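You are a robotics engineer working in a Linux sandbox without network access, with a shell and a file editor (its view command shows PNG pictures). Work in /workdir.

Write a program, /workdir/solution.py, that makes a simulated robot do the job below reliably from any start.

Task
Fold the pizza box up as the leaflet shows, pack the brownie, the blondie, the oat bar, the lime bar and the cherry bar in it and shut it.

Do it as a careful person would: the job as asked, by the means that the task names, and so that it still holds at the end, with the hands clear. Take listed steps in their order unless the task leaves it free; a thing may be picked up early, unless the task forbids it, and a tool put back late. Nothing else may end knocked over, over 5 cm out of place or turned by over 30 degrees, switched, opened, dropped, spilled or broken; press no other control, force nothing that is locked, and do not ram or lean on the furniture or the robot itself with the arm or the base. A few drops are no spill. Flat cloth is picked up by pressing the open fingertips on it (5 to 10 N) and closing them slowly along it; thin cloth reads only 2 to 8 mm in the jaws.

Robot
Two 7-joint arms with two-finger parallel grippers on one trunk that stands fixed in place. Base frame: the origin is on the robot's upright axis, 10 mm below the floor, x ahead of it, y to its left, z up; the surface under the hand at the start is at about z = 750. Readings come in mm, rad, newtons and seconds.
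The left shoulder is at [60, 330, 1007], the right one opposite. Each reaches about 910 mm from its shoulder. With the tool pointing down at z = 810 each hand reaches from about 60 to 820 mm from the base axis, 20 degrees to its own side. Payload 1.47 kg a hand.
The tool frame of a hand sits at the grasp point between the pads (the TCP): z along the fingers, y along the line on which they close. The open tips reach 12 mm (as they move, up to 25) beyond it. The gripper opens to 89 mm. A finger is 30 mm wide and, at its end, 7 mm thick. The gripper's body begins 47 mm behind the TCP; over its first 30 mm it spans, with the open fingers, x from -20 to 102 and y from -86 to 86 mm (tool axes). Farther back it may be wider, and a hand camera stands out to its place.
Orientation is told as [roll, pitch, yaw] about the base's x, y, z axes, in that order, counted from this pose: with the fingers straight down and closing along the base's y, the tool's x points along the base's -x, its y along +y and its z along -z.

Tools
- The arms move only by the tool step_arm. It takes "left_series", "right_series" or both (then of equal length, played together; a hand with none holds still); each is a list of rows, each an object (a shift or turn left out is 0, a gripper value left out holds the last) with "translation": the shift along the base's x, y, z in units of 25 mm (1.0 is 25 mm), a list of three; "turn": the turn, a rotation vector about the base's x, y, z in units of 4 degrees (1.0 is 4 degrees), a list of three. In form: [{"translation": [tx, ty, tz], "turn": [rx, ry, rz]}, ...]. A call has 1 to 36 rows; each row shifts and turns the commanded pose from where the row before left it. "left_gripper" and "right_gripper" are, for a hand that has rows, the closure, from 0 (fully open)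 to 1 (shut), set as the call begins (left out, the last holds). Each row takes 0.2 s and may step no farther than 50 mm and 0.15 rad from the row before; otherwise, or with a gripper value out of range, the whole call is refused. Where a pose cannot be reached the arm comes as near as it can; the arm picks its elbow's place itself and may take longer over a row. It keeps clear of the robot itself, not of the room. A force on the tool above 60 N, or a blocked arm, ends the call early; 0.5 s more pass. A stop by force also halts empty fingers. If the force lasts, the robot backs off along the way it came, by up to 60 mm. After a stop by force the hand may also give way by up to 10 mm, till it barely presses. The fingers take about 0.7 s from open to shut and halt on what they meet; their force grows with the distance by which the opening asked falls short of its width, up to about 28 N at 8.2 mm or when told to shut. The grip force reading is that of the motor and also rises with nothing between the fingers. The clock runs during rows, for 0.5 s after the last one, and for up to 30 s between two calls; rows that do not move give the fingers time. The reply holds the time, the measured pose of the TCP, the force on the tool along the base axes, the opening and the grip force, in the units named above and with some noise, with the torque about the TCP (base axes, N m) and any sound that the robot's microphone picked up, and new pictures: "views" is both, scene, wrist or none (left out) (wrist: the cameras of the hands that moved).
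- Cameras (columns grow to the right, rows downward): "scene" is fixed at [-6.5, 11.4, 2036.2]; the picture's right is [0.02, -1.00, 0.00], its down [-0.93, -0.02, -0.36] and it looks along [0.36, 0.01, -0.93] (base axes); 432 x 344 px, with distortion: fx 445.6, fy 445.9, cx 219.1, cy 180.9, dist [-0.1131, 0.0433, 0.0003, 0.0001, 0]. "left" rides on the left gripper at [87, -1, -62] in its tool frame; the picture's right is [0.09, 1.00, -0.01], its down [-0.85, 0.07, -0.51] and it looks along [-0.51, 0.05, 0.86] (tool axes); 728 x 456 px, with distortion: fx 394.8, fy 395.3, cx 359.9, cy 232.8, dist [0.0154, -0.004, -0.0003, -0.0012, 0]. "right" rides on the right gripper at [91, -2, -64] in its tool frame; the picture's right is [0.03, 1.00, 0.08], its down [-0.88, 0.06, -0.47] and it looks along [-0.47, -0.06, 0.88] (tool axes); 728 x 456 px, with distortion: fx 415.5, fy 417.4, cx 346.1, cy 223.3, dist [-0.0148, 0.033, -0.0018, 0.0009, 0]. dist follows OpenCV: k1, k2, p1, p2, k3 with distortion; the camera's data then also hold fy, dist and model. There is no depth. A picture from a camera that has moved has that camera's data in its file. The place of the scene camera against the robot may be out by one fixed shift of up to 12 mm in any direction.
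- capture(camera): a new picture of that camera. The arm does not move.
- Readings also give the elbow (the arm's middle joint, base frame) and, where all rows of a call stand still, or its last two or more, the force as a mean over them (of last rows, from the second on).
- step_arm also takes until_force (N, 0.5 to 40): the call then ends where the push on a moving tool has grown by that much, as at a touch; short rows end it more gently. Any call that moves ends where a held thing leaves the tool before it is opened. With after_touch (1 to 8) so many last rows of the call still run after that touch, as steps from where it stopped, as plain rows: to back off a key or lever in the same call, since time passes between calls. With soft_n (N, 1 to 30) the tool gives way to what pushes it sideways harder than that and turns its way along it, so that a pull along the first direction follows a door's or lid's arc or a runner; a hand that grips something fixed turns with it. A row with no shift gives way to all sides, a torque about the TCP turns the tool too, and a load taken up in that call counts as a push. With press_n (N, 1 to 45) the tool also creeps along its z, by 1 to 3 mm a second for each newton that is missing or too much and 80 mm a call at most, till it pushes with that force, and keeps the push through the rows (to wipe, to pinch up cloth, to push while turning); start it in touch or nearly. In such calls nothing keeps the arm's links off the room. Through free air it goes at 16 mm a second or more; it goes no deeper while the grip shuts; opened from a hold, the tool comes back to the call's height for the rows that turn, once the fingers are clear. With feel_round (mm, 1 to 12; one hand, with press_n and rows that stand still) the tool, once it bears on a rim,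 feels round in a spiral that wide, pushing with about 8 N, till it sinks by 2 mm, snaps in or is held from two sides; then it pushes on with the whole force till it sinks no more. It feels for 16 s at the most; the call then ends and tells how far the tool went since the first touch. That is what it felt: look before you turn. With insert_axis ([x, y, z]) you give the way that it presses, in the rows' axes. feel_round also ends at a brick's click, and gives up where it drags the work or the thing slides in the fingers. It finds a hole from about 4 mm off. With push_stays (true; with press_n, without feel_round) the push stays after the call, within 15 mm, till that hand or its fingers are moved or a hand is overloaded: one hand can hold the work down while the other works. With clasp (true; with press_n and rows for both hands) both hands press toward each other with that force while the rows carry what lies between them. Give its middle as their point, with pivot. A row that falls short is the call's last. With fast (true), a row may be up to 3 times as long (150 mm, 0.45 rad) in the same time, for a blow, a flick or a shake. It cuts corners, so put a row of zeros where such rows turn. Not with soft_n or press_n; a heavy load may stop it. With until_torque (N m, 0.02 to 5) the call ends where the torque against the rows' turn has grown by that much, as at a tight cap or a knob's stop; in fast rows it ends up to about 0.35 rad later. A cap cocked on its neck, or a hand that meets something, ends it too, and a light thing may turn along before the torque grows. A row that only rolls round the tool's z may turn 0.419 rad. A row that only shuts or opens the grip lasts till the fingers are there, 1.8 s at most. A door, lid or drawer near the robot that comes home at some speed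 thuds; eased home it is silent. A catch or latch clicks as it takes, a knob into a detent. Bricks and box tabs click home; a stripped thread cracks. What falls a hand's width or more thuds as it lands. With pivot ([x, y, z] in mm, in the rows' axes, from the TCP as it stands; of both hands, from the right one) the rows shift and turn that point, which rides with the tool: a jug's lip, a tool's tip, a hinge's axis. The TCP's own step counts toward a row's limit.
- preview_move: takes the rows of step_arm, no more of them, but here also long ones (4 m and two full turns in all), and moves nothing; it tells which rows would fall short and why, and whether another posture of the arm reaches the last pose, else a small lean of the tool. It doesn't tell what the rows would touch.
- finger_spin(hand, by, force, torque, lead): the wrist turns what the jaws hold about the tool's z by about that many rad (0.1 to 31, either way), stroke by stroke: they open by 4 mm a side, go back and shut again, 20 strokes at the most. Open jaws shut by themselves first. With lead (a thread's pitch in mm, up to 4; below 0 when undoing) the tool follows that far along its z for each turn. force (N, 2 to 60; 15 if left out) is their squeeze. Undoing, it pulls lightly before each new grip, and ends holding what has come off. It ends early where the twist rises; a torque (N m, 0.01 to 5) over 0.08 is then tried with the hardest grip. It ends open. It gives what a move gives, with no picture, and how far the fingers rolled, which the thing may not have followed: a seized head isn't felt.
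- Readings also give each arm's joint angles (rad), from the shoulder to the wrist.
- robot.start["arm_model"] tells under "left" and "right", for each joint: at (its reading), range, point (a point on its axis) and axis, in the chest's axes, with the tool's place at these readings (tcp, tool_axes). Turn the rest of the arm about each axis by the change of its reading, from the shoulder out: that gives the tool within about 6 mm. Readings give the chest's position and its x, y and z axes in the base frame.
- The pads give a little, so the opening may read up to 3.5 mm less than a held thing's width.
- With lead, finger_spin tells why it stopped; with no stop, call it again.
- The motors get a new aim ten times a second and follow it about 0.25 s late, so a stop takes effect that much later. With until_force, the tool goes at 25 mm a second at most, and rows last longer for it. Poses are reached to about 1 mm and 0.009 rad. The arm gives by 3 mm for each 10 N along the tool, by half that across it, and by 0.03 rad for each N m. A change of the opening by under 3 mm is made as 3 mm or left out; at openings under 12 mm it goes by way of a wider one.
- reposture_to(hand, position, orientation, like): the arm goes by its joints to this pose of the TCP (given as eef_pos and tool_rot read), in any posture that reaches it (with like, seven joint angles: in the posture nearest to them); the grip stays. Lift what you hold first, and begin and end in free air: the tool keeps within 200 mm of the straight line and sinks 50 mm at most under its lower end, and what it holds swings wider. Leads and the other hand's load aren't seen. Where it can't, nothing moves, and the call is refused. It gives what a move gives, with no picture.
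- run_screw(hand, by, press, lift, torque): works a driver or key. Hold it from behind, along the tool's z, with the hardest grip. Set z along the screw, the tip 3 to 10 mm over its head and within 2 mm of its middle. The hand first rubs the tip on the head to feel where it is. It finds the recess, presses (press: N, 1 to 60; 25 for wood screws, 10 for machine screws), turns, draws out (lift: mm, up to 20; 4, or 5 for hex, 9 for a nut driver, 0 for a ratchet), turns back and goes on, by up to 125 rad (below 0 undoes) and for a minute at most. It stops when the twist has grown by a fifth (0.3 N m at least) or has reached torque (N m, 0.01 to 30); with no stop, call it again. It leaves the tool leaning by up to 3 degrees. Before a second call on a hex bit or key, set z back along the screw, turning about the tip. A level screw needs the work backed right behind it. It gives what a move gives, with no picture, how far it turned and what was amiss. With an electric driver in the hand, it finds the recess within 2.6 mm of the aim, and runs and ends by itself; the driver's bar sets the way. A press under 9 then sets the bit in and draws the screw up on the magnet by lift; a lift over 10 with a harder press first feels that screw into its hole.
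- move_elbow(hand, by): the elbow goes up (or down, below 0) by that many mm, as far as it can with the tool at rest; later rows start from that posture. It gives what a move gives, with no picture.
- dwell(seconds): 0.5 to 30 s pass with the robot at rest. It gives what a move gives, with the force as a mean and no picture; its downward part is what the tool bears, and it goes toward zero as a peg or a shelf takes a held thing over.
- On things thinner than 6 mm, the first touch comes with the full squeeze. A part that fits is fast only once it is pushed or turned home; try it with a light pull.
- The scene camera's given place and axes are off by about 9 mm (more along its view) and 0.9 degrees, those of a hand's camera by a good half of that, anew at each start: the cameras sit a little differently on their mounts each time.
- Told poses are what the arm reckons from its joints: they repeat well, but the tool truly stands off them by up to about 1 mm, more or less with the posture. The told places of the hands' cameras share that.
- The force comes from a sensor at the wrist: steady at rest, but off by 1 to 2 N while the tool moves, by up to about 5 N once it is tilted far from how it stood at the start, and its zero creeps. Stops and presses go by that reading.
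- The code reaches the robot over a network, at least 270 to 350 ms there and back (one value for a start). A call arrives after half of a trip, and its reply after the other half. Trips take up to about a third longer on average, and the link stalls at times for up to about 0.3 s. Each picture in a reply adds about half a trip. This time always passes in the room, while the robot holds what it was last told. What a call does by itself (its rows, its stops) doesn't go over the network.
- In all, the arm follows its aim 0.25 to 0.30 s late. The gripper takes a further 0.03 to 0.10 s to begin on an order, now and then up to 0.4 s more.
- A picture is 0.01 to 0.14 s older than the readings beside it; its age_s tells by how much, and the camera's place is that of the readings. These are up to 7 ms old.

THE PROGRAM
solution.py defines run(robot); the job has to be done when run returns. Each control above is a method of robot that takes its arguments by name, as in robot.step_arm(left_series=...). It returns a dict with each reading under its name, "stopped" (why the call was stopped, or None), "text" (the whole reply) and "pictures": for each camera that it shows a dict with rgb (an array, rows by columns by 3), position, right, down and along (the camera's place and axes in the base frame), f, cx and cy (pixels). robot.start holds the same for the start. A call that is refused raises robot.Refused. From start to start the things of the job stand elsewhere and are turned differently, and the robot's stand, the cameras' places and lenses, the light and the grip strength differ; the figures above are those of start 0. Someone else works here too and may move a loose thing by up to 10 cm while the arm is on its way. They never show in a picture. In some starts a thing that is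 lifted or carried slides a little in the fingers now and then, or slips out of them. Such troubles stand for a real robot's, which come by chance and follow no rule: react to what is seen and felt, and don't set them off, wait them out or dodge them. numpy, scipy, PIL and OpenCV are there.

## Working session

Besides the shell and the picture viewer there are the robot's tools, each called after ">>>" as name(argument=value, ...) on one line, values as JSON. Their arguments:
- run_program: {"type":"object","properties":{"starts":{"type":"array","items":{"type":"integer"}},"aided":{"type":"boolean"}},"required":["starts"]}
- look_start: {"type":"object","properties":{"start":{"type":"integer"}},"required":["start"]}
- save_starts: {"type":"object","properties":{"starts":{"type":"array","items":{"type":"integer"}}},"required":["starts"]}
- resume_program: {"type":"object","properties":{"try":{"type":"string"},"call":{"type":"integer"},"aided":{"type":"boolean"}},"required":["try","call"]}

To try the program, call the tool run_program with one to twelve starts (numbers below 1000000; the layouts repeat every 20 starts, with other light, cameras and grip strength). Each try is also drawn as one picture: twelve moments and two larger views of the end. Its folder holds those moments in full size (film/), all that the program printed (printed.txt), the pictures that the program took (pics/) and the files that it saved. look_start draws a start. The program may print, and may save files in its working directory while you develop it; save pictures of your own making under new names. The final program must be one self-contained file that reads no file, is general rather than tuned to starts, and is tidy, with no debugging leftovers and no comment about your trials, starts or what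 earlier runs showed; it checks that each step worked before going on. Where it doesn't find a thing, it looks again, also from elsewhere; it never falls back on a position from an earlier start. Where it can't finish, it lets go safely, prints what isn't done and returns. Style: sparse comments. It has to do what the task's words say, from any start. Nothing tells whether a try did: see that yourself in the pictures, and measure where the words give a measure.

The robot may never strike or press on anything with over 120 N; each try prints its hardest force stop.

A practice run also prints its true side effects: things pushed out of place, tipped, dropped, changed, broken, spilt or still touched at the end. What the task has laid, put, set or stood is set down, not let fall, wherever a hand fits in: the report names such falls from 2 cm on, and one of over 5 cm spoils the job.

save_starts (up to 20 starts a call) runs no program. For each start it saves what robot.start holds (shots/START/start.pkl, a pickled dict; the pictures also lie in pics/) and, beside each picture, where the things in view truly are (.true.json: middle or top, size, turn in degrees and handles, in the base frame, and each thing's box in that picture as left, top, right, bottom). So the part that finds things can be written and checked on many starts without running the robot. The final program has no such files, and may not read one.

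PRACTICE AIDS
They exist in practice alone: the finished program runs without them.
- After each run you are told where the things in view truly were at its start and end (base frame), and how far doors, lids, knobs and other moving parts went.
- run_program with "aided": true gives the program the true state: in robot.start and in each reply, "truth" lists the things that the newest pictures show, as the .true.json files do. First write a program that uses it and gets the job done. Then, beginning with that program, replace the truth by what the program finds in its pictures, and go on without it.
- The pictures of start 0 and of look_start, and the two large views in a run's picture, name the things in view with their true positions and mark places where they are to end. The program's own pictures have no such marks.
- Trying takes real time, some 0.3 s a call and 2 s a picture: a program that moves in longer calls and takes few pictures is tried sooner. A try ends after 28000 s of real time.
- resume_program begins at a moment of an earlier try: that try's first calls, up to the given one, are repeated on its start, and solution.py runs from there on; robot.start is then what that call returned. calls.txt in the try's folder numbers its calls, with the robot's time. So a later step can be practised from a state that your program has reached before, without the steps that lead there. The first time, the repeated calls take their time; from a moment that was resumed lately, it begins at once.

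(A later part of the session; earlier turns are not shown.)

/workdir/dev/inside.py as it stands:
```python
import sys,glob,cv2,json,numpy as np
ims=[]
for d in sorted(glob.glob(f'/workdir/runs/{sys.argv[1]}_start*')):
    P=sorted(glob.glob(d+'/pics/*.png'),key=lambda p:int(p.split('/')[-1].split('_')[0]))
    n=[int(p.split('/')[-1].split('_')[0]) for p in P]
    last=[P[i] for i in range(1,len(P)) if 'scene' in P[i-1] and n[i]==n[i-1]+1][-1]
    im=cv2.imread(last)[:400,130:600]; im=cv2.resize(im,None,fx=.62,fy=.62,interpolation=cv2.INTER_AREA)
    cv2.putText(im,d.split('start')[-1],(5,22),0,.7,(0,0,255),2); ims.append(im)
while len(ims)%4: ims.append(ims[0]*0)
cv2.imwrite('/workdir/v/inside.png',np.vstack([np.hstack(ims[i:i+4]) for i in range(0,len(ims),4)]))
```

View /workdir/runs/168_start175/film.png

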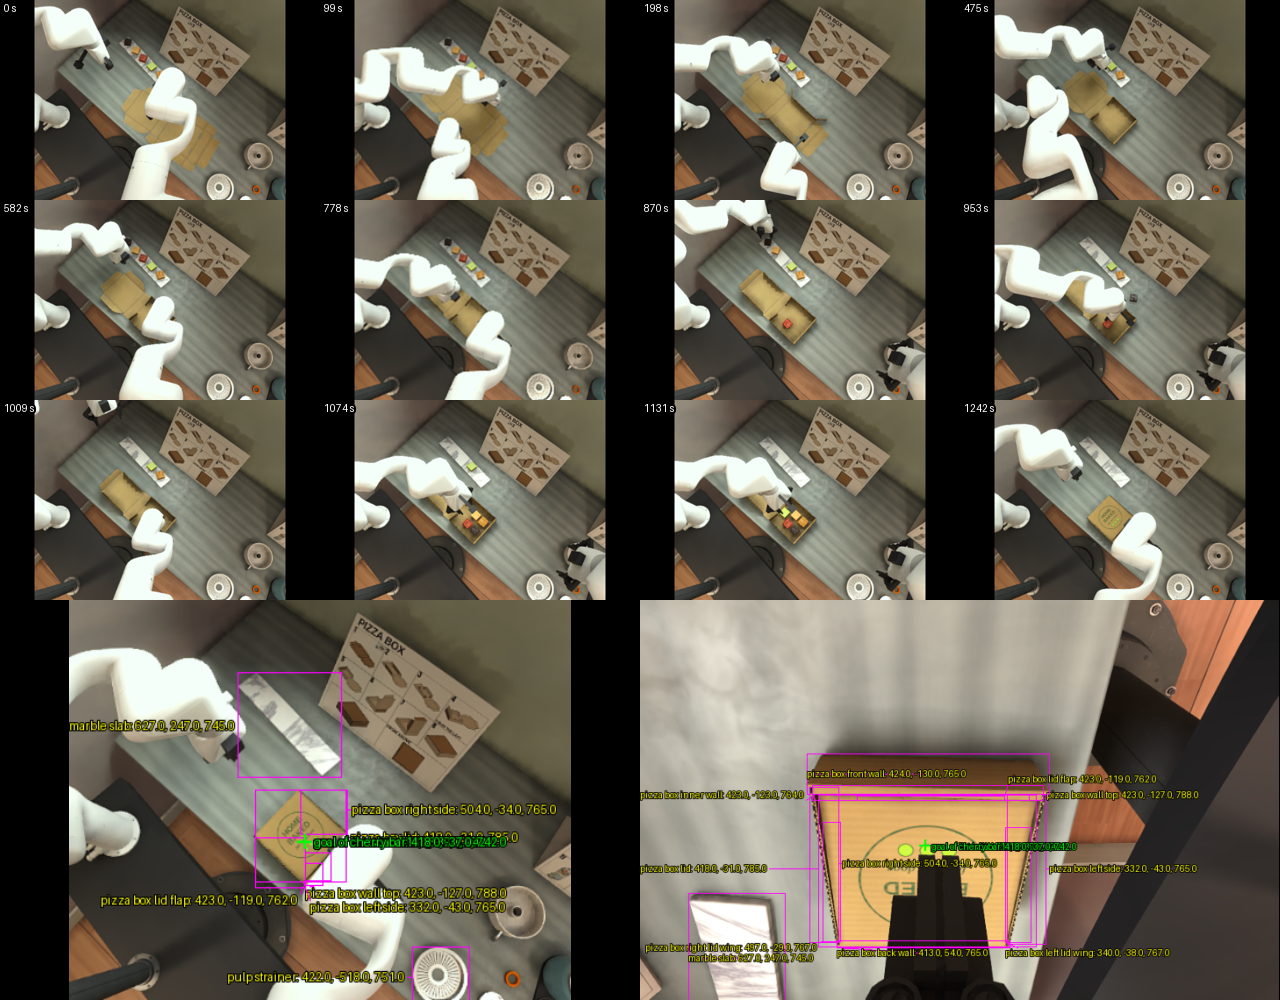

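>>> run_program(starts=[178,179,180,181,182,183,184,185,186,187])

```text
start 178: the program ran to its end; ended at 1210 s after 563 calls; force stops 0; side effects: none; picture: runs/169_start178/film.png
truly, at the start (base frame, mm): pizza box middle [444.0, 9.0, 741.0], turned 3.0 degrees; brownie middle [672.0, -146.0, 763.0], turned -33.0 degrees; pizza box inside top [443.0, 11.0, 743.0], turned 3.0 degrees; blondie middle [670.0, -40.0, 763.0], turned 66.0 degrees; oat bar middle [669.0, 34.0, 763.0], turned -86.0 degrees; lime bar middle [677.0, 117.0, 763.0], turned 170.0 degrees; cherry bar middle [684.0, -231.0, 763.0], turned -169.0 degrees; pizza box lid middle [433.0, 235.0, 741.0], turned to 0.0 degrees (shut 90.0, open 0.0); pizza box back wall middle [438.0, 125.0, 741.0], turned to -0.0 degrees (shut 90.0, open 0.0); pizza box left lid wing middle [332.0, 234.0, 741.0], turned to 0.0 degrees (shut 90.0, open 0.0); pizza box left back ear middle [328.0, 119.0, 741.0], turned to 0.0 degrees (shut 90.0, open 0.0); pizza box right lid wing middle [534.0, 243.0, 741.0], turned to 0.0 degrees (shut 90.0, open 0.0); pizza box inner wall middle [451.0, -161.0, 741.0], turned to 0.0 degrees (shut 90.0, open 0.0); pizza box right back ear middle [549.0, 129.0, 741.0], turned to 0.0 degrees (shut 90.0, open 0.0); pizza box wall top middle [450.0, -134.0, 741.0], turned to -0.0 degrees (shut 90.0, open 0.0); pizza box lid flap middle [428.0, 341.0, 741.0], turned to 0.0 degrees (shut 90.0, open 0.0)
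truly, at the end (base frame, mm): pizza box inside top [441.0, -24.0, 743.0], turned 8.0 degrees; pizza box wall top middle [454.0, -113.0, 789.0], turned to 94.4 degrees (shut 90.0, open 0.0); pizza box front wall middle [455.0, -116.0, 766.0], turned to 89.4 degrees (shut 90.0, open 0.0); pizza box inner wall middle [453.0, -109.0, 765.0], turned to 84.8 degrees (shut 90.0, open 0.0); pizza box lid flap middle [453.0, -105.0, 763.0], turned to 85.1 degrees (shut 90.0, open 0.0); pizza box lid middle [440.0, -18.0, 786.0], turned to 94.6 degrees (shut 90.0, open 0.0); pizza box right lid wing middle [518.0, -9.0, 768.0], turned to 100.2 degrees (shut 90.0, open 0.0); pizza box left lid wing middle [363.0, -32.0, 768.0], turned to 99.9 degrees (shut 90.0, open 0.0); pizza box right side middle [526.0, -13.0, 766.0], turned to 91.5 degrees (shut 90.0, open 0.0); pizza box left side middle [356.0, -38.0, 766.0], turned to 91.1 degrees (shut 90.0, open 0.0); pizza box back wall middle [428.0, 66.0, 766.0], turned to 87.6 degrees (shut 90.0, open 0.0); marble slab middle [673.0, -39.0, 746.0], turned 90.0 degrees; pulp strainer middle [371.0, -444.0, 752.0], turned -60.0 degrees; spouted juice bowl middle [615.0, -509.0, 770.0], turned -40.0 degrees
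truly, parts that move: pizza box lid turns from 90 (shut) to 0 (open) degrees: 0 at the start, -1.1 to 94.6 on the way, 94.6 at the end; pizza box back wall turns from 90 (shut) to 0 (open) degrees: -0 at the start, -0.2 to 90.7 on the way, 87.6 at the end; pizza box left lid wing turns from 90 (shut) to 0 (open) degrees: 0 at the start, 0 to 171.8 on the way, 99.9 at the end; pizza box left back ear turns from 90 (shut) to 0 (open) degrees: 0 at the start, -78.9 to 171.5 on the way, 90.5 at the end; pizza box right lid wing turns from 90 (shut) to 0 (open) degrees: 0 at the start, 0 to 172 on the way, 100.2 at the end; pizza box inner wall turns from 90 (shut) to 0 (open) degrees: 0 at the start, 0 to 108 on the way, 84.8 at the end; pizza box right back ear turns from 90 (shut) to 0 (open) degrees: 0 at the start, -78.9 to 171.8 on the way, 90.6 at the end; pizza box wall top turns from 90 (shut) to 0 (open) degrees: -0 at the start, -0 to 95 on the way, 94.4 at the end
The box is folded, packed and shut.

start 179: the program ran to its end; ended at 1254 s after 596 calls; force stops 0; side effects: none; picture: runs/169_start179/film.png
truly, at the start (base frame, mm): pizza box middle [533.0, -1.0, 732.0], turned -1.0 degrees; brownie middle [764.0, -23.0, 754.0], turned 59.0 degrees; pizza box inside top [533.0, 1.0, 734.0], turned -1.0 degrees; blondie middle [750.0, -201.0, 753.0], turned 141.0 degrees; oat bar middle [764.0, -105.0, 753.0], turned -43.0 degrees; lime bar middle [766.0, 156.0, 753.0], turned 101.0 degrees; cherry bar middle [763.0, 57.0, 753.0], turned 147.0 degrees; pizza box inner wall middle [529.0, -171.0, 732.0], turned to 0.0 degrees (shut 90.0, open 0.0); pizza box wall top middle [530.0, -144.0, 732.0], turned to -0.0 degrees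 (shut 90.0, open 0.0); pizza box right front ear middle [641.0, -121.0, 732.0], turned to -0.0 degrees (shut 90.0, open 0.0); pizza box front wall middle [530.0, -116.0, 732.0], turned to -0.0 degrees (shut 90.0, open 0.0); pizza box left lid wing middle [438.0, 231.0, 732.0], turned to 0.0 degrees (shut 90.0, open 0.0); pizza box left back ear middle [425.0, 117.0, 732.0], turned to 0.0 degrees (shut 90.0, open 0.0); pizza box lid middle [538.0, 226.0, 732.0], turned to 0.0 degrees (shut 90.0, open 0.0); pizza box back wall middle [536.0, 115.0, 732.0], turned to -0.0 degrees (shut 90.0, open 0.0); pizza box left front ear middle [420.0, -115.0, 732.0], turned to -0.0 degrees (shut 90.0, open 0.0)
truly, at the end (base frame, mm): pizza box middle [463.0, -14.0, 732.0], turned 6.0 degrees; pizza box inside top [463.0, -13.0, 734.0], turned 6.0 degrees; pizza box wall top middle [473.0, -102.0, 780.0], turned to 93.6 degrees (shut 90.0, open 0.0); pizza box front wall middle [473.0, -106.0, 756.0], turned to 89.4 degrees (shut 90.0, open 0.0); pizza box inner wall middle [472.0, -99.0, 756.0], turned to 85.6 degrees (shut 90.0, open 0.0); pizza box lid flap middle [472.0, -94.0, 754.0], turned to 85.2 degrees (shut 90.0, open 0.0); pizza box lid middle [462.0, -8.0, 777.0], turned to 94.5 degrees (shut 90.0, open 0.0); pizza box left lid wing middle [384.0, -19.0, 758.0], turned to 100.1 degrees (shut 90.0, open 0.0); pizza box right lid wing middle [541.0, -1.0, 758.0], turned to 100.2 degrees (shut 90.0, open 0.0); pizza box left side middle [377.0, -24.0, 756.0], turned to 90.6 degrees (shut 90.0, open 0.0); pizza box right side middle [549.0, -5.0, 756.0], turned to 91.2 degrees (shut 90.0, open 0.0); pizza box back wall middle [453.0, 78.0, 756.0], turned to 87.7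 degrees (shut 90.0, open 0.0); marble slab middle [759.0, -17.0, 736.0], turned -90.0 degrees; pulp strainer middle [487.0, -492.0, 743.0], turned -49.0 degrees
truly, parts that move: pizza box inner wall turns from 90 (shut) to 0 (open) degrees: 0 at the start, 0 to 108.8 on the way, 85.6 at the end; pizza box wall top turns from 90 (shut) to 0 (open) degrees: -0 at the start, -0 to 96.8 on the way, 93.6 at the end; pizza box right front ear turns from 90 (shut) to 0 (open) degrees: -0 at the start, -78.9 to 170.1 on the way, 89.6 at the end; pizza box front wall turns from 90 (shut) to 0 (open) degrees: -0 at the start, -0 to 91.3 on the way, 89.4 at the end; pizza box left lid wing turns from 90 (shut) to 0 (open) degrees: 0 at the start, -0.2 to 172 on the way, 100.1 at the end; pizza box left back ear turns from 90 (shut) to 0 (open) degrees: 0 at the start, -78.8 to 172 on the way, 92.2 at the end; pizza box lid turns from 90 (shut) to 0 (open) degrees: 0 at the start, -0.1 to 94.5 on the way, 94.5 at the end; pizza box back wall turns from 90 (shut) to 0 (open) degrees: -0 at the start, -0.2 to 91.1 on the way, 87.7 at the end
lock the inner wall: the inner wall did not reach its slots
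The box is folded, packed and shut.

start 180: the program ran to its end; ended at 1316 s after 628 calls; force stops 0; side effects: none; picture: runs/169_start180/film.png
truly, at the start (base frame, mm): pizza box middle [399.0, 26.0, 751.0], turned 6.0 degrees; brownie middle [606.0, -131.0, 773.0], turned 163.0 degrees; pizza box inside top [399.0, 28.0, 753.0], turned 6.0 degrees; blondie middle [589.0, -47.0, 774.0], turned 0.0 degrees; oat bar middle [603.0, 47.0, 773.0], turned 12.0 degrees; lime bar middle [606.0, -191.0, 773.0], turned 77.0 degrees; cherry bar middle [594.0, -268.0, 773.0], turned -38.0 degrees; pizza box right back ear middle [497.0, 153.0, 751.0], turned to 0.0 degrees (shut 90.0, open 0.0); pizza box back wall middle [387.0, 141.0, 751.0], turned to -0.0 degrees (shut 90.0, open 0.0); pizza box right side middle [509.0, 38.0, 751.0], turned to 0.0 degrees (shut 90.0, open 0.0); pizza box right lid wing middle [475.0, 265.0, 751.0], turned to 0.0 degrees (shut 90.0, open 0.0); pizza box lid middle [375.0, 251.0, 751.0], turned to 0.0 degrees (shut 90.0, open 0.0); pizza box left back ear middle [277.0, 129.0, 751.0], turned to 0.0 degrees (shut 90.0, open 0.0); pizza box left lid wing middle [274.0, 244.0, 751.0], turned to 0.0 degrees (shut 90.0, open 0.0); pizza box left side middle [289.0, 14.0, 751.0], turned to 0.0 degrees (shut 90.0, open 0.0); pulp strainer middle [365.0, -404.0, 762.0], turned -53.0 degrees
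truly, at the end (base frame, mm): pizza box middle [374.0, 10.0, 751.0], turned -14.0 degrees; pizza box inside top [375.0, 12.0, 753.0], turned -14.0 degrees; pizza box wall top middle [353.0, -76.0, 799.0], turned to 93.4 degrees (shut 90.0, open 0.0); pizza box front wall middle [352.0, -79.0, 775.0], turned to 89.4 degrees (shut 90.0, open 0.0); pizza box inner wall middle [354.0, -72.0, 775.0], turned to 85.8 degrees (shut 90.0, open 0.0); pizza box lid flap middle [355.0, -68.0, 773.0], turned to 85.1 degrees (shut 90.0, open 0.0); pizza box lid middle [376.0, 17.0, 796.0], turned to 94.6 degrees (shut 90.0, open 0.0); pizza box left lid wing middle [299.0, 33.0, 777.0], turned to 99.8 degrees (shut 90.0, open 0.0); pizza box right lid wing middle [452.0, -4.0, 777.0], turned to 100.1 degrees (shut 90.0, open 0.0); pizza box left side middle [291.0, 31.0, 775.0], turned to 91.4 degrees (shut 90.0, open 0.0); pizza box right side middle [458.0, -10.0, 775.0], turned to 91.4 degrees (shut 90.0, open 0.0); pizza box back wall middle [397.0, 100.0, 775.0], turned to 87.6 degrees (shut 90.0, open 0.0); marble slab middle [603.0, -119.0, 756.0], turned -91.0 degrees; pulp strainer middle [365.0, -404.0, 762.0], turned -53.0 degrees; box leaflet middle [794.0, 91.0, 882.0], turned -88.0 degrees
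truly, parts that move: pizza box right back ear turns from 90 (shut) to 0 (open) degrees: 0 at the start, -78.9 to 171.2 on the way, 92.4 at the end; pizza box back wall turns from 90 (shut) to 0 (open) degrees: -0 at the start, -0.2 to 91.2 on the way, 87.6 at the end; pizza box right side turns from 90 (shut) to 0 (open) degrees: 0 at the start, 0 to 161.2 on the way, 91.4 at the end; pizza box right lid wing turns from 90 (shut) to 0 (open) degrees: 0 at the start, 0 to 172 on the way, 100.1 at the end; pizza box lid turns from 90 (shut) to 0 (open) degrees: 0 at the start, 0 to 94.6 on the way, 94.6 at the end; pizza box left back ear turns from 90 (shut) to 0 (open) degrees: 0 at the start, -78.9 to 172 on the way, 92.4 at the end; pizza box left lid wing turns from 90 (shut) to 0 (open) degrees: 0 at the start, 0 to 172 on the way, 99.8 at the end; pizza box left side turns from 90 (shut) to 0 (open) degrees: 0 at the start, 0 to 161.3 on the way, 91.4 at the end
pack bar 2: the bar was not set down
The box is folded, packed and shut.

start 181: the program ran to its end; ended at 1189 s after 567 calls; force stops 0; side effects: none; picture: runs/169_start181/film.png
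truly, at the start (base frame, mm): pizza box middle [460.0, -171.0, 744.0], turned 29.0 degrees; brownie middle [628.0, -67.0, 766.0], turned 58.0 degrees; pizza box inside top [459.0, -169.0, 745.0], turned 29.0 degrees; blondie middle [602.0, 72.0, 765.0], turned 26.0 degrees; oat bar middle [655.0, -141.0, 765.0], turned 152.0 degrees; lime bar middle [612.0, 2.0, 766.0], turned 169.0 degrees; cherry bar middle [575.0, 146.0, 766.0], turned 109.0 degrees; pizza box right lid wing middle [438.0, 79.0, 744.0], turned to 0.0 degrees (shut 90.0, open 0.0); pizza box left side middle [362.0, -224.0, 744.0], turned to 0.0 degrees (shut 90.0, open 0.0); pizza box back wall middle [404.0, -69.0, 744.0], turned to -0.0 degrees (shut 90.0, open 0.0); pizza box lid flap middle [300.0, 121.0, 744.0], turned to 0.0 degrees (shut 90.0, open 0.0); pizza box front wall middle [515.0, -272.0, 744.0], turned to -0.0 degrees (shut 90.0, open 0.0); pizza box left back ear middle [307.0, -123.0, 744.0], turned to 0.0 degrees (shut 90.0, open 0.0); pizza box right side middle [557.0, -118.0, 744.0], turned to 0.0 degrees (shut 90.0, open 0.0); pizza box lid middle [351.0, 28.0, 744.0], turned to 0.0 degrees (shut 90.0, open 0.0); pizza box left front ear middle [419.0, -327.0, 744.0], turned to -0.0 degrees (shut 90.0, open 0.0)
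truly, at the end (base frame, mm): pizza box middle [377.0, -100.0, 744.0], turned 4.0 degrees; pizza box inside top [377.0, -99.0, 745.0], turned 4.0 degrees; pizza box wall top middle [384.0, -188.0, 792.0], turned to 93.4 degrees (shut 90.0, open 0.0); pizza box front wall middle [384.0, -192.0, 768.0], turned to 89.4 degrees (shut 90.0, open 0.0); pizza box inner wall middle [384.0, -185.0, 768.0], turned to 85.7 degrees (shut 90.0, open 0.0); pizza box lid flap middle [383.0, -180.0, 766.0], turned to 85.1 degrees (shut 90.0, open 0.0); pizza box lid middle [377.0, -93.0, 789.0], turned to 94.6 degrees (shut 90.0, open 0.0); pizza box right lid wing middle [455.0, -90.0, 770.0], turned to 100.2 degrees (shut 90.0, open 0.0); pizza box left lid wing middle [298.0, -102.0, 770.0], turned to 100.0 degrees (shut 90.0, open 0.0); pizza box right side middle [463.0, -94.0, 768.0], turned to 91.3 degrees (shut 90.0, open 0.0); pizza box left side middle [291.0, -107.0, 768.0], turned to 90.6 degrees (shut 90.0, open 0.0); pizza box back wall middle [370.0, -8.0, 768.0], turned to 87.6 degrees (shut 90.0, open 0.0); marble slab middle [614.0, 9.0, 749.0], turned -76.0 degrees
truly, parts that move: pizza box right lid wing turns from 90 (shut) to 0 (open) degrees: 0 at the start, 0 to 172 on the way, 100.2 at the end; pizza box left side turns from 90 (shut) to 0 (open) degrees: 0 at the start, 0 to 161.5 on the way, 90.6 at the end; pizza box back wall turns from 90 (shut) to 0 (open) degrees: -0 at the start, -0.2 to 90.8 on the way, 87.6 at the end; pizza box lid flap turns from 90 (shut) to 0 (open) degrees: 0 at the start, 0 to 99.8 on the way, 85.1 at the end; pizza box front wall turns from 90 (shut) to 0 (open) degrees: -0 at the start, -0 to 91.3 on the way, 89.4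 at the end; pizza box left back ear turns from 90 (shut) to 0 (open) degrees: 0 at the start, -78.9 to 172 on the way, 92.1 at the end; pizza box right side turns from 90 (shut) to 0 (open) degrees: 0 at the start, 0 to 161.5 on the way, 91.3 at the end; pizza box lid turns from 90 (shut) to 0 (open) degrees: 0 at the start, 0 to 94.6 on the way, 94.6 at the end
The box is folded, packed and shut.

start 182: the program ran to its end; ended at 1207 s after 567 calls; force stops 0; side effects: none; picture: runs/169_start182/film.png
truly, at the start (base frame, mm): pizza box middle [469.0, -78.0, 736.0], turned 33.0 degrees; brownie middle [740.0, -176.0, 758.0], turned -33.0 degrees; pizza box inside top [468.0, -76.0, 738.0], turned 33.0 degrees; blondie middle [679.0, 179.0, 758.0], turned 122.0 degrees; oat bar middle [708.0, 3.0, 758.0], turned 78.0 degrees; lime bar middle [697.0, 80.0, 757.0], turned -48.0 degrees; cherry bar middle [718.0, -89.0, 757.0], turned 27.0 degrees; pizza box right lid wing middle [426.0, 169.0, 736.0], turned to 0.0 degrees (shut 90.0, open 0.0); pizza box right back ear middle [497.0, 79.0, 736.0], turned to 0.0 degrees (shut 90.0, open 0.0); pizza box lid middle [344.0, 111.0, 736.0], turned to 0.0 degrees (shut 90.0, open 0.0); pizza box left front ear middle [441.0, -237.0, 736.0], turned to -0.0 degrees (shut 90.0, open 0.0); pizza box left side middle [376.0, -139.0, 736.0], turned to 0.0 degrees (shut 90.0, open 0.0); pizza box back wall middle [405.0, 19.0, 736.0], turned to -0.0 degrees (shut 90.0, open 0.0); pizza box front wall middle [532.0, -174.0, 736.0], turned to -0.0 degrees (shut 90.0, open 0.0); pizza box wall top middle [548.0, -197.0, 736.0], turned to -0.0 degrees (shut 90.0, open 0.0); pizza box lid flap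 middle [285.0, 199.0, 736.0], turned to 0.0 degrees (shut 90.0, open 0.0)
truly, at the end (base frame, mm): pizza box inside top [438.0, -29.0, 738.0], turned 8.0 degrees; pizza box wall top middle [451.0, -119.0, 784.0], turned to 93.5 degrees (shut 90.0, open 0.0); pizza box front wall middle [452.0, -122.0, 761.0], turned to 89.4 degrees (shut 90.0, open 0.0); pizza box inner wall middle [451.0, -115.0, 760.0], turned to 85.7 degrees (shut 90.0, open 0.0); pizza box lid flap middle [450.0, -110.0, 758.0], turned to 85.0 degrees (shut 90.0, open 0.0); pizza box lid middle [438.0, -24.0, 781.0], turned to 94.6 degrees (shut 90.0, open 0.0); pizza box left lid wing middle [360.0, -38.0, 763.0], turned to 99.6 degrees (shut 90.0, open 0.0); pizza box right lid wing middle [516.0, -15.0, 763.0], turned to 99.9 degrees (shut 90.0, open 0.0); pizza box left side middle [353.0, -43.0, 761.0], turned to 90.9 degrees (shut 90.0, open 0.0); pizza box right side middle [524.0, -19.0, 761.0], turned to 91.4 degrees (shut 90.0, open 0.0); pizza box back wall middle [426.0, 61.0, 761.0], turned to 87.5 degrees (shut 90.0, open 0.0); marble slab middle [708.0, -5.0, 741.0], turned -80.0 degrees; pulp strainer middle [508.0, -554.0, 748.0], turned -118.0 degrees
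truly, parts that move: pizza box right lid wing turns from 90 (shut) to 0 (open) degrees: 0 at the start, 0 to 172 on the way, 99.9 at the end; pizza box right back ear turns from 90 (shut) to 0 (open) degrees: 0 at the start, -78.9 to 169.8 on the way, 89.6 at the end; pizza box lid turns from 90 (shut) to 0 (open) degrees: 0 at the start, -1 to 94.6 on the way, 94.6 at the end; pizza box left front ear turns from 90 (shut) to 0 (open) degrees: -0 at the start, -78.9 to 171.7 on the way, 89.6 at the end; pizza box left side turns from 90 (shut) to 0 (open) degrees: 0 at the start, -1.5 to 161.1 on the way, 90.9 at the end; pizza box back wall turns from 90 (shut) to 0 (open) degrees: -0 at the start, -0.2 to 90.7 on the way, 87.5 at the end; pizza box front wall turns from 90 (shut) to 0 (open) degrees: -0 at the start, -0 to 91.3 on the way, 89.4 at the end; pizza box wall top turns from 90 (shut) to 0 (open) degrees: -0 at the start, -0 to 95 on the way, 93.5 at the end
The box is folded, packed and shut.

start 183: the program ran to its end; ended at 1222 s after 563 calls; force stops 0; side effects: none; picture: runs/169_start183/film.png
truly, at the start (base frame, mm): pizza box middle [453.0, 86.0, 738.0], turned -15.0 degrees; brownie middle [616.0, -50.0, 759.0], turned -84.0 degrees; pizza box inside top [454.0, 88.0, 740.0], turned -15.0 degrees; blondie middle [644.0, 83.0, 760.0], turned -101.0 degrees; oat bar middle [624.0, 21.0, 761.0], turned -117.0 degrees; lime bar middle [598.0, -127.0, 760.0], turned 127.0 degrees; cherry bar middle [664.0, 147.0, 760.0], turned 91.0 degrees; pizza box back wall middle [483.0, 198.0, 738.0], turned to -0.0 degrees (shut 90.0, open 0.0); pizza box left back ear middle [376.0, 226.0, 738.0], turned to 0.0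 degrees (shut 90.0, open 0.0); pizza box left side middle [346.0, 115.0, 738.0], turned to 0.0 degrees (shut 90.0, open 0.0); pizza box inner wall middle [409.0, -78.0, 738.0], turned to 0.0 degrees (shut 90.0, open 0.0); pizza box lid middle [511.0, 305.0, 738.0], turned to 0.0 degrees (shut 90.0, open 0.0); pizza box left lid wing middle [415.0, 334.0, 738.0], turned to 0.0 degrees (shut 90.0, open 0.0); pizza box right back ear middle [590.0, 169.0, 738.0], turned to 0.0 degrees (shut 90.0, open 0.0); pizza box wall top middle [416.0, -52.0, 738.0], turned to -0.0 degrees (shut 90.0, open 0.0); pizza box right side middle [560.0, 58.0, 738.0], turned to 0.0 degrees (shut 90.0, open 0.0)
truly, at the end (base frame, mm): pizza box middle [402.0, 44.0, 738.0], turned -1.0 degrees; pizza box inside top [402.0, 46.0, 740.0], turned -1.0 degrees; pizza box wall top middle [401.0, -44.0, 786.0], turned to 93.9 degrees (shut 90.0, open 0.0); pizza box front wall middle [401.0, -48.0, 762.0], turned to 89.4 degrees (shut 90.0, open 0.0); pizza box inner wall middle [401.0, -40.0, 762.0], turned to 85.2 degrees (shut 90.0, open 0.0); pizza box lid flap middle [401.0, -36.0, 760.0], turned to 85.0 degrees (shut 90.0, open 0.0); pizza box lid middle [402.0, 51.0, 783.0], turned to 94.6 degrees (shut 90.0, open 0.0); pizza box right lid wing middle [481.0, 48.0, 764.0], turned to 100.2 degrees (shut 90.0, open 0.0); pizza box left lid wing middle [323.0, 50.0, 764.0], turned to 100.1 degrees (shut 90.0, open 0.0); pizza box right side middle [488.0, 43.0, 762.0], turned to 91.1 degrees (shut 90.0, open 0.0); pizza box left side middle [316.0, 45.0, 762.0], turned to 91.5 degrees (shut 90.0, open 0.0); pizza box back wall middle [403.0, 137.0, 762.0], turned to 87.6 degrees (shut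 90.0, open 0.0); marble slab middle [629.0, 20.0, 743.0], turned -103.0 degrees; pulp strainer middle [319.0, -378.0, 750.0], turned -73.0 degrees; box leaflet middle [803.0, -79.0, 869.0], turned -97.0 degrees
truly, parts that move: pizza box back wall turns from 90 (shut) to 0 (open) degrees: -0 at the start, -0.2 to 90.9 on the way, 87.6 at the end; pizza box left back ear turns from 90 (shut) to 0 (open) degrees: 0 at the start, -78.9 to 171.6 on the way, 92.6 at the end; pizza box left side turns from 90 (shut) to 0 (open) degrees: 0 at the start, 0 to 161.4 on the way, 91.5 at the end; pizza box inner wall turns from 90 (shut) to 0 (open) degrees: 0 at the start, 0 to 108.5 on the way, 85.2 at the end; pizza box lid turns from 90 (shut) to 0 (open) degrees: 0 at the start, -0.8 to 94.6 on the way, 94.6 at the end; pizza box left lid wing turns from 90 (shut) to 0 (open) degrees: 0 at the start, 0 to 172 on the way, 100.1 at the end; pizza box right back ear turns from 90 (shut) to 0 (open) degrees: 0 at the start, -78.9 to 170.3 on the way, 92.4 at the end; pizza box wall top turns from 90 (shut) to 0 (open) degrees: -0 at the start, -0 to 95 on the way, 93.9 at the end
The box is folded, packed and shut.

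start 184: the program ran to its end; ended at 1196 s after 569 calls; force stops 0; side effects: none; picture: runs/169_start184/film.png
truly, at the start (base frame, mm): pizza box middle [467.0, -139.0, 741.0], turned 6.0 degrees; brownie middle [702.0, 136.0, 762.0], turned -11.0 degrees; pizza box inside top [467.0, -137.0, 742.0], turned 6.0 degrees; blondie middle [706.0, -161.0, 762.0], turned -38.0 degrees; oat bar middle [693.0, -96.0, 762.0], turned 16.0 degrees; lime bar middle [695.0, -16.0, 762.0], turned 156.0 degrees; cherry bar middle [703.0, 58.0, 762.0], turned 120.0 degrees; pizza box front wall middle [480.0, -254.0, 741.0], turned to -0.0 degrees (shut 90.0, open 0.0); pizza box wall top middle [482.0, -281.0, 741.0], turned to -0.0 degrees (shut 90.0, open 0.0); pizza box inner wall middle [485.0, -308.0, 741.0], turned to 0.0 degrees (shut 90.0, open 0.0); pizza box left front ear middle [370.0, -267.0, 741.0], turned to -0.0 degrees (shut 90.0, open 0.0); pizza box right front ear middle [590.0, -244.0, 741.0], turned to -0.0 degrees (shut 90.0, open 0.0); pizza box left side middle [357.0, -150.0, 741.0], turned to 0.0 degrees (shut 90.0, open 0.0); pizza box right side middle [577.0, -127.0, 741.0], turned to 0.0 degrees (shut 90.0, open 0.0); pulp strainer middle [440.0, -488.0, 753.0], turned -63.0 degrees; pizza box back wall middle [455.0, -23.0, 741.0], turned to -0.0 degrees (shut 90.0, open 0.0)
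truly, at the end (base frame, mm): pizza box middle [420.0, -39.0, 741.0], turned 4.0 degrees; pizza box inside top [419.0, -37.0, 742.0], turned 4.0 degrees; pizza box wall top middle [425.0, -127.0, 789.0], turned to 93.3 degrees (shut 90.0, open 0.0); pizza box front wall middle [426.0, -130.0, 765.0], turned to 89.4 degrees (shut 90.0, open 0.0); pizza box inner wall middle [425.0, -123.0, 765.0], turned to 85.8 degrees (shut 90.0, open 0.0); pizza box lid flap middle [425.0, -119.0, 763.0], turned to 85.0 degrees (shut 90.0, open 0.0); pizza box lid middle [419.0, -32.0, 785.0], turned to 94.6 degrees (shut 90.0, open 0.0); pizza box left lid wing middle [341.0, -39.0, 767.0], turned to 99.8 degrees (shut 90.0, open 0.0); pizza box right lid wing middle [498.0, -29.0, 767.0], turned to 99.7 degrees (shut 90.0, open 0.0); pizza box left side middle [334.0, -44.0, 765.0], turned to 90.9 degrees (shut 90.0, open 0.0); pizza box right side middle [505.0, -33.0, 765.0], turned to 91.2 degrees (shut 90.0, open 0.0); pizza box back wall middle [413.0, 54.0, 765.0], turned to 87.6 degrees (shut 90.0, open 0.0); marble slab middle [700.0, -6.0, 745.0], turned -88.0 degrees; spouted juice bowl middle [616.0, -502.0, 768.0], turned -99.0 degrees
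truly, parts that move: pizza box front wall turns from 90 (shut) to 0 (open) degrees: -0 at the start, -0 to 91.4 on the way, 89.4 at the end; pizza box wall top turns from 90 (shut) to 0 (open) degrees: -0 at the start, -0 to 94.9 on the way, 93.3 at the end; pizza box inner wall turns from 90 (shut) to 0 (open) degrees: 0 at the start, 0 to 108.5 on the way, 85.8 at the end; pizza box left front ear turns from 90 (shut) to 0 (open) degrees: -0 at the start, -78.9 to 172 on the way, 89.7 at the end; pizza box right front ear turns from 90 (shut) to 0 (open) degrees: -0 at the start, -78.9 to 168.4 on the way, 89.6 at the end; pizza box left side turns from 90 (shut) to 0 (open) degrees: 0 at the start, -0.1 to 161.5 on the way, 90.9 at the end; pizza box right side turns from 90 (shut) to 0 (open) degrees: 0 at the start, 0 to 161.6 on the way, 91.2 at the end; pizza box back wall turns from 90 (shut) to 0 (open) degrees: -0 at the start, -0.2 to 90.7 on the way, 87.6 at the end
The box is folded, packed and shut.

start 185: the program ran to its end; ended at 1172 s after 554 calls; force stops 0; side effects: none; picture: runs/169_start185/film.png
truly, at the start (base frame, mm): pizza box middle [408.0, -58.0, 739.0], turned 2.0 degrees; brownie middle [610.0, 66.0, 762.0], turned 61.0 degrees; pizza box inside top [408.0, -56.0, 741.0], turned 2.0 degrees; blondie middle [625.0, 136.0, 761.0], turned -109.0 degrees; oat bar middle [617.0, -12.0, 762.0], turned 44.0 degrees; lime bar middle [610.0, -92.0, 761.0], turned -44.0 degrees; cherry bar middle [609.0, -167.0, 761.0], turned 113.0 degrees; pizza box wall top middle [412.0, -201.0, 739.0], turned to -0.0 degrees (shut 90.0, open 0.0); pizza box front wall middle [411.0, -173.0, 739.0], turned to -0.0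 degrees (shut 90.0, open 0.0); pizza box inner wall middle [413.0, -228.0, 739.0], turned to 0.0 degrees (shut 90.0, open 0.0); pizza box lid middle [402.0, 169.0, 739.0], turned to 0.0 degrees (shut 90.0, open 0.0); pizza box right front ear middle [522.0, -172.0, 739.0], turned to -0.0 degrees (shut 90.0, open 0.0); pizza box right lid wing middle [503.0, 174.0, 739.0], turned to 0.0 degrees (shut 90.0, open 0.0); pizza box back wall middle [405.0, 58.0, 739.0], turned to -0.0 degrees (shut 90.0, open 0.0); pizza box right back ear middle [515.0, 61.0, 739.0], turned to 0.0 degrees (shut 90.0, open 0.0); pizza box left lid wing middle [301.0, 169.0, 739.0], turned to 0.0 degrees (shut 90.0, open 0.0)
truly, at the end (base frame, mm): pizza box inside top [395.0, -46.0, 741.0], turned 0.0 degrees; pizza box wall top middle [395.0, -136.0, 787.0], turned to 94.3 degrees (shut 90.0, open 0.0); pizza box front wall middle [395.0, -140.0, 763.0], turned to 89.4 degrees (shut 90.0, open 0.0); pizza box inner wall middle [395.0, -133.0, 763.0], turned to 84.9 degrees (shut 90.0, open 0.0); pizza box lid flap middle [395.0, -128.0, 761.0], turned to 85.0 degrees (shut 90.0, open 0.0); pizza box lid middle [395.0, -41.0, 784.0], turned to 94.6 degrees (shut 90.0, open 0.0); pizza box right lid wing middle [474.0, -43.0, 765.0], turned to 99.9 degrees (shut 90.0, open 0.0); pizza box left lid wing middle [316.0, -43.0, 765.0], turned to 99.6 degrees (shut 90.0, open 0.0); pizza box right side middle [481.0, -48.0, 763.0], turned to 91.5 degrees (shut 90.0, open 0.0); pizza box left side middle [309.0, -48.0, 763.0], turned to 91.5 degrees (shut 90.0, open 0.0); pizza box back wall middle [395.0, 45.0, 763.0], turned to 87.6 degrees (shut 90.0, open 0.0); marble slab middle [617.0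, -17.0, 744.0], turned -91.0 degrees; box leaflet middle [803.0, -53.0, 870.0], turned -94.0 degrees
truly, parts that move: pizza box wall top turns from 90 (shut) to 0 (open) degrees: -0 at the start, -0 to 95 on the way, 94.3 at the end; pizza box front wall turns from 90 (shut) to 0 (open) degrees: -0 at the start, -0 to 91.3 on the way, 89.4 at the end; pizza box inner wall turns from 90 (shut) to 0 (open) degrees: 0 at the start, 0 to 105.8 on the way, 84.9 at the end; pizza box lid turns from 90 (shut) to 0 (open) degrees: 0 at the start, -0.2 to 94.6 on the way, 94.6 at the end; pizza box right front ear turns from 90 (shut) to 0 (open) degrees: -0 at the start, -78.9 to 171.2 on the way, 89.6 at the end; pizza box right lid wing turns from 90 (shut) to 0 (open) degrees: 0 at the start, 0 to 172 on the way, 99.9 at the end; pizza box back wall turns from 90 (shut) to 0 (open) degrees: -0 at the start, -0.2 to 90.7 on the way, 87.6 at the end; pizza box right back ear turns from 90 (shut) to 0 (open) degrees: 0 at the start, -78.9 to 170.8 on the way, 90 at the end
The box is folded, packed and shut.

start 186: the program ran to its end; ended at 1242 s after 599 calls; force stops 1, the hardest at 60 N; side effects: none; picture: runs/169_start186/film.png
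truly, at the start (base frame, mm): pizza box middle [460.0, -27.0, 734.0], turned 0.0 degrees; brownie middle [668.0, -16.0, 755.0], turned -3.0 degrees; pizza box inside top [460.0, -25.0, 736.0], turned 0.0 degrees; blondie middle [692.0, -168.0, 755.0], turned 16.0 degrees; oat bar middle [666.0, 146.0, 755.0], turned 142.0 degrees; lime bar middle [681.0, 62.0, 756.0], turned 172.0 degrees; cherry bar middle [694.0, -77.0, 756.0], turned 20.0 degrees; pizza box lid middle [462.0, 199.0, 734.0], turned to 0.0 degrees (shut 90.0, open 0.0); pizza box back wall middle [461.0, 89.0, 734.0], turned to -0.0 degrees (shut 90.0, open 0.0); pizza box front wall middle [459.0, -143.0, 734.0], turned to -0.0 degrees (shut 90.0, open 0.0); pizza box wall top middle [459.0, -170.0, 734.0], turned to -0.0 degrees (shut 90.0, open 0.0); pizza box left lid wing middle [362.0, 203.0, 734.0], turned to 0.0 degrees (shut 90.0, open 0.0); pizza box inner wall middle [459.0, -197.0, 734.0], turned to 0.0 degrees (shut 90.0, open 0.0); pizza box left back ear middle [351.0, 89.0, 734.0], turned to 0.0 degrees (shut 90.0, open 0.0); pizza box left front ear middle [349.0, -144.0, 734.0], turned to -0.0 degrees (shut 90.0, open 0.0); pizza box right lid wing middle [563.0, 202.0, 734.0], turned to 0.0 degrees (shut 90.0, open 0.0)
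truly, at the end (base frame, mm): pizza box middle [423.0, -31.0, 734.0], turned 2.0 degrees; pizza box inside top [423.0, -29.0, 736.0], turned 2.0 degrees; pizza box wall top middle [426.0, -119.0, 782.0], turned to 93.9 degrees (shut 90.0, open 0.0); pizza box front wall middle [427.0, -123.0, 758.0], turned to 89.4 degrees (shut 90.0, open 0.0); pizza box inner wall middle [426.0, -115.0, 758.0], turned to 85.4 degrees (shut 90.0, open 0.0); pizza box lid flap middle [426.0, -111.0, 756.0], turned to 84.9 degrees (shut 90.0, open 0.0); pizza box lid middle [423.0, -24.0, 779.0], turned to 94.6 degrees (shut 90.0, open 0.0); pizza box right lid wing middle [501.0, -23.0, 760.0], turned to 99.8 degrees (shut 90.0, open 0.0); pizza box left lid wing middle [344.0, -29.0, 760.0], turned to 99.3 degrees (shut 90.0, open 0.0); pizza box right side middle [509.0, -27.0, 758.0], turned to 91.3 degrees (shut 90.0, open 0.0); pizza box left side middle [336.0, -34.0, 758.0], turned to 89.8 degrees (shut 90.0, open 0.0); pizza box back wall middle [419.0, 62.0, 758.0], turned to 87.5 degrees (shut 90.0, open 0.0); pulp strainer middle [410.0, -476.0, 745.0], turned -91.0 degrees; marble slab middle [678.0, -3.0, 738.0], turned -87.0 degrees
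truly, parts that move: pizza box lid turns from 90 (shut) to 0 (open) degrees: 0 at the start, 0 to 94.6 on the way, 94.6 at the end; pizza box back wall turns from 90 (shut) to 0 (open) degrees: -0 at the start, -0.2 to 90.6 on the way, 87.5 at the end; pizza box front wall turns from 90 (shut) to 0 (open) degrees: -0 at the start, -0 to 91.2 on the way, 89.4 at the end; pizza box wall top turns from 90 (shut) to 0 (open) degrees: -0 at the start, -0 to 95 on the way, 93.9 at the end; pizza box left lid wing turns from 90 (shut) to 0 (open) degrees: 0 at the start, -0.1 to 171.5 on the way, 99.3 at the end; pizza box inner wall turns from 90 (shut) to 0 (open) degrees: 0 at the start, 0 to 108.6 on the way, 85.4 at the end; pizza box left back ear turns from 90 (shut) to 0 (open) degrees: 0 at the start, -78.9 to 170.8 on the way, 89.4 at the end; pizza box left front ear turns from 90 (shut) to 0 (open) degrees: -0 at the start, -78.9 to 172 on the way, 89.6 at the end
lock the inner wall: the inner wall did not reach its slots
The box is folded, packed and shut.

start 187: the program ran to its end; ended at 1181 s after 553 calls; force stops 0; side effects: none; picture: runs/169_start187/film.png
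truly, at the start (base frame, mm): pizza box middle [508.0, -131.0, 734.0], turned 8.0 degrees; brownie middle [712.0, -173.0, 757.0], turned -176.0 degrees; pizza box inside top [508.0, -130.0, 736.0], turned 8.0 degrees; blondie middle [716.0, -4.0, 756.0], turned -161.0 degrees; oat bar middle [740.0, 178.0, 757.0], turned -12.0 degrees; lime bar middle [731.0, 68.0, 757.0], turned -147.0 degrees; cherry bar middle [709.0, -84.0, 757.0], turned 53.0 degrees; pizza box lid middle [477.0, 93.0, 734.0], turned to 0.0 degrees (shut 90.0, open 0.0); pizza box lid flap middle [463.0, 198.0, 734.0], turned to 0.0 degrees (shut 90.0, open 0.0); pizza box right lid wing middle [576.0, 110.0, 734.0], turned to 0.0 degrees (shut 90.0, open 0.0); pizza box left lid wing middle [377.0, 82.0, 734.0], turned to 0.0 degrees (shut 90.0, open 0.0); pizza box left side middle [398.0, -147.0, 734.0], turned to 0.0 degrees (shut 90.0, open 0.0); pizza box back wall middle [492.0, -17.0, 734.0], turned to -0.0 degrees (shut 90.0, open 0.0); pizza box left front ear middle [415.0, -263.0, 734.0], turned to -0.0 degrees (shut 90.0, open 0.0); pizza box front wall middle [524.0, -246.0, 734.0], turned to -0.0 degrees (shut 90.0, open 0.0); pizza box right back ear middle [602.0, -2.0, 734.0], turned to 0.0 degrees (shut 90.0, open 0.0)
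truly, at the end (base frame, mm): pizza box inside top [478.0, -16.0, 736.0], turned -1.0 degrees; pizza box wall top middle [476.0, -106.0, 782.0], turned to 93.6 degrees (shut 90.0, open 0.0); pizza box front wall middle [476.0, -110.0, 759.0], turned to 89.4 degrees (shut 90.0, open 0.0); pizza box inner wall middle [476.0, -102.0, 758.0], turned to 85.6 degrees (shut 90.0, open 0.0); pizza box lid flap middle [476.0, -98.0, 756.0], turned to 85.1 degrees (shut 90.0, open 0.0); pizza box lid middle [478.0, -11.0, 779.0], turned to 94.6 degrees (shut 90.0, open 0.0); pizza box right lid wing middle [556.0, -15.0, 761.0], turned to 100.3 degrees (shut 90.0, open 0.0); pizza box right side middle [563.0, -20.0, 759.0], turned to 91.5 degrees (shut 90.0, open 0.0); pizza box left lid wing middle [399.0, -12.0, 761.0], turned to 99.5 degrees (shut 90.0, open 0.0); pizza box left side middle [392.0, -16.0, 759.0], turned to 91.5 degrees (shut 90.0, open 0.0); pizza box back wall middle [479.0, 75.0, 759.0], turned to 87.6 degrees (shut 90.0, open 0.0); marble slab middle [721.0, -5.0, 739.0], turned -96.0 degrees; pulp strainer middle [432.0, -494.0, 746.0], turned -128.0 degrees
truly, parts that move: pizza box lid turns from 90 (shut) to 0 (open) degrees: 0 at the start, -0.4 to 94.6 on the way, 94.6 at the end; pizza box lid flap turns from 90 (shut) to 0 (open) degrees: 0 at the start, 0 to 102.6 on the way, 85.1 at the end; pizza box right lid wing turns from 90 (shut) to 0 (open) degrees: 0 at the start, 0 to 172 on the way, 100.3 at the end; pizza box left lid wing turns from 90 (shut) to 0 (open) degrees: 0 at the start, 0 to 171.9 on the way, 99.5 at the end; pizza box left side turns from 90 (shut) to 0 (open) degrees: 0 at the start, 0 to 161.2 on the way, 91.5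 at the end; pizza box back wall turns from 90 (shut) to 0 (open) degrees: -0 at the start, -0.2 to 91 on the way, 87.6 at the end; pizza box left front ear turns from 90 (shut) to 0 (open) degrees: -0 at the start, -78.9 to 171.8 on the way, 89.6 at the end; pizza box front wall turns from 90 (shut) to 0 (open) degrees: -0 at the start, -0 to 91.3 on the way, 89.4 at the end
The box is folded, packed and shut.
```

```bash
cd /workdir && python3 dev/inside.py 169; python3 - <<'E'
from PIL import Image, ImageDraw
import glob
M=Image.new('RGB',(1600,960))
for i,s in enumerate(range(168,188)):
    f=sorted(glob.glob(f'runs/16[89]_start{s}/film/11_*'))[0]
    im=Image.open(f).convert('RGB').crop((68,0,572,400)).resize((320,240)); ImageDraw.Draw(im).text((4,4),str(s),fill='red')
    M.paste(im,(i%5*320,i//5*240))
M.save('v/ends169.png')
E
cmp solution.py dev/final_168.py && cmp solution.py runs/169_start187/solution.py && echo same; grep -n "#" solution.py | head -20; grep -n "print(\|open(\|imwrite\|pickle\|truth\|sleep" solution.py
```

```text
same
13:JOINT_GIVE = np.array([0.56, 0.95, 1.57, 1.41, 0.75, 1.03, 1.0]) * 1e-6  # rad per N mm
37:# A pose is [x, y, z, lean_x, lean_y, yaw]: the TCP, where the tool's top leans to, and its unwrapped yaw.
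219:# The box's frame: x away from the robot, y toward the lid, z up from the table. Outlines are those of the flat blank.
590:    def footprint(self, margin=0.0):
1432:    def lid_is_open(self):
1437:        if self.lid_is_open():
1447:        if self.lid_is_open() or not touched or height > WALL + 6:
1661:            print(f'{title}: {error}')
1670:            print('Not done:', ', '.join(title for title, _ in STEPS[i:]))
1672:    print('The box is folded, packed and shut.')
```

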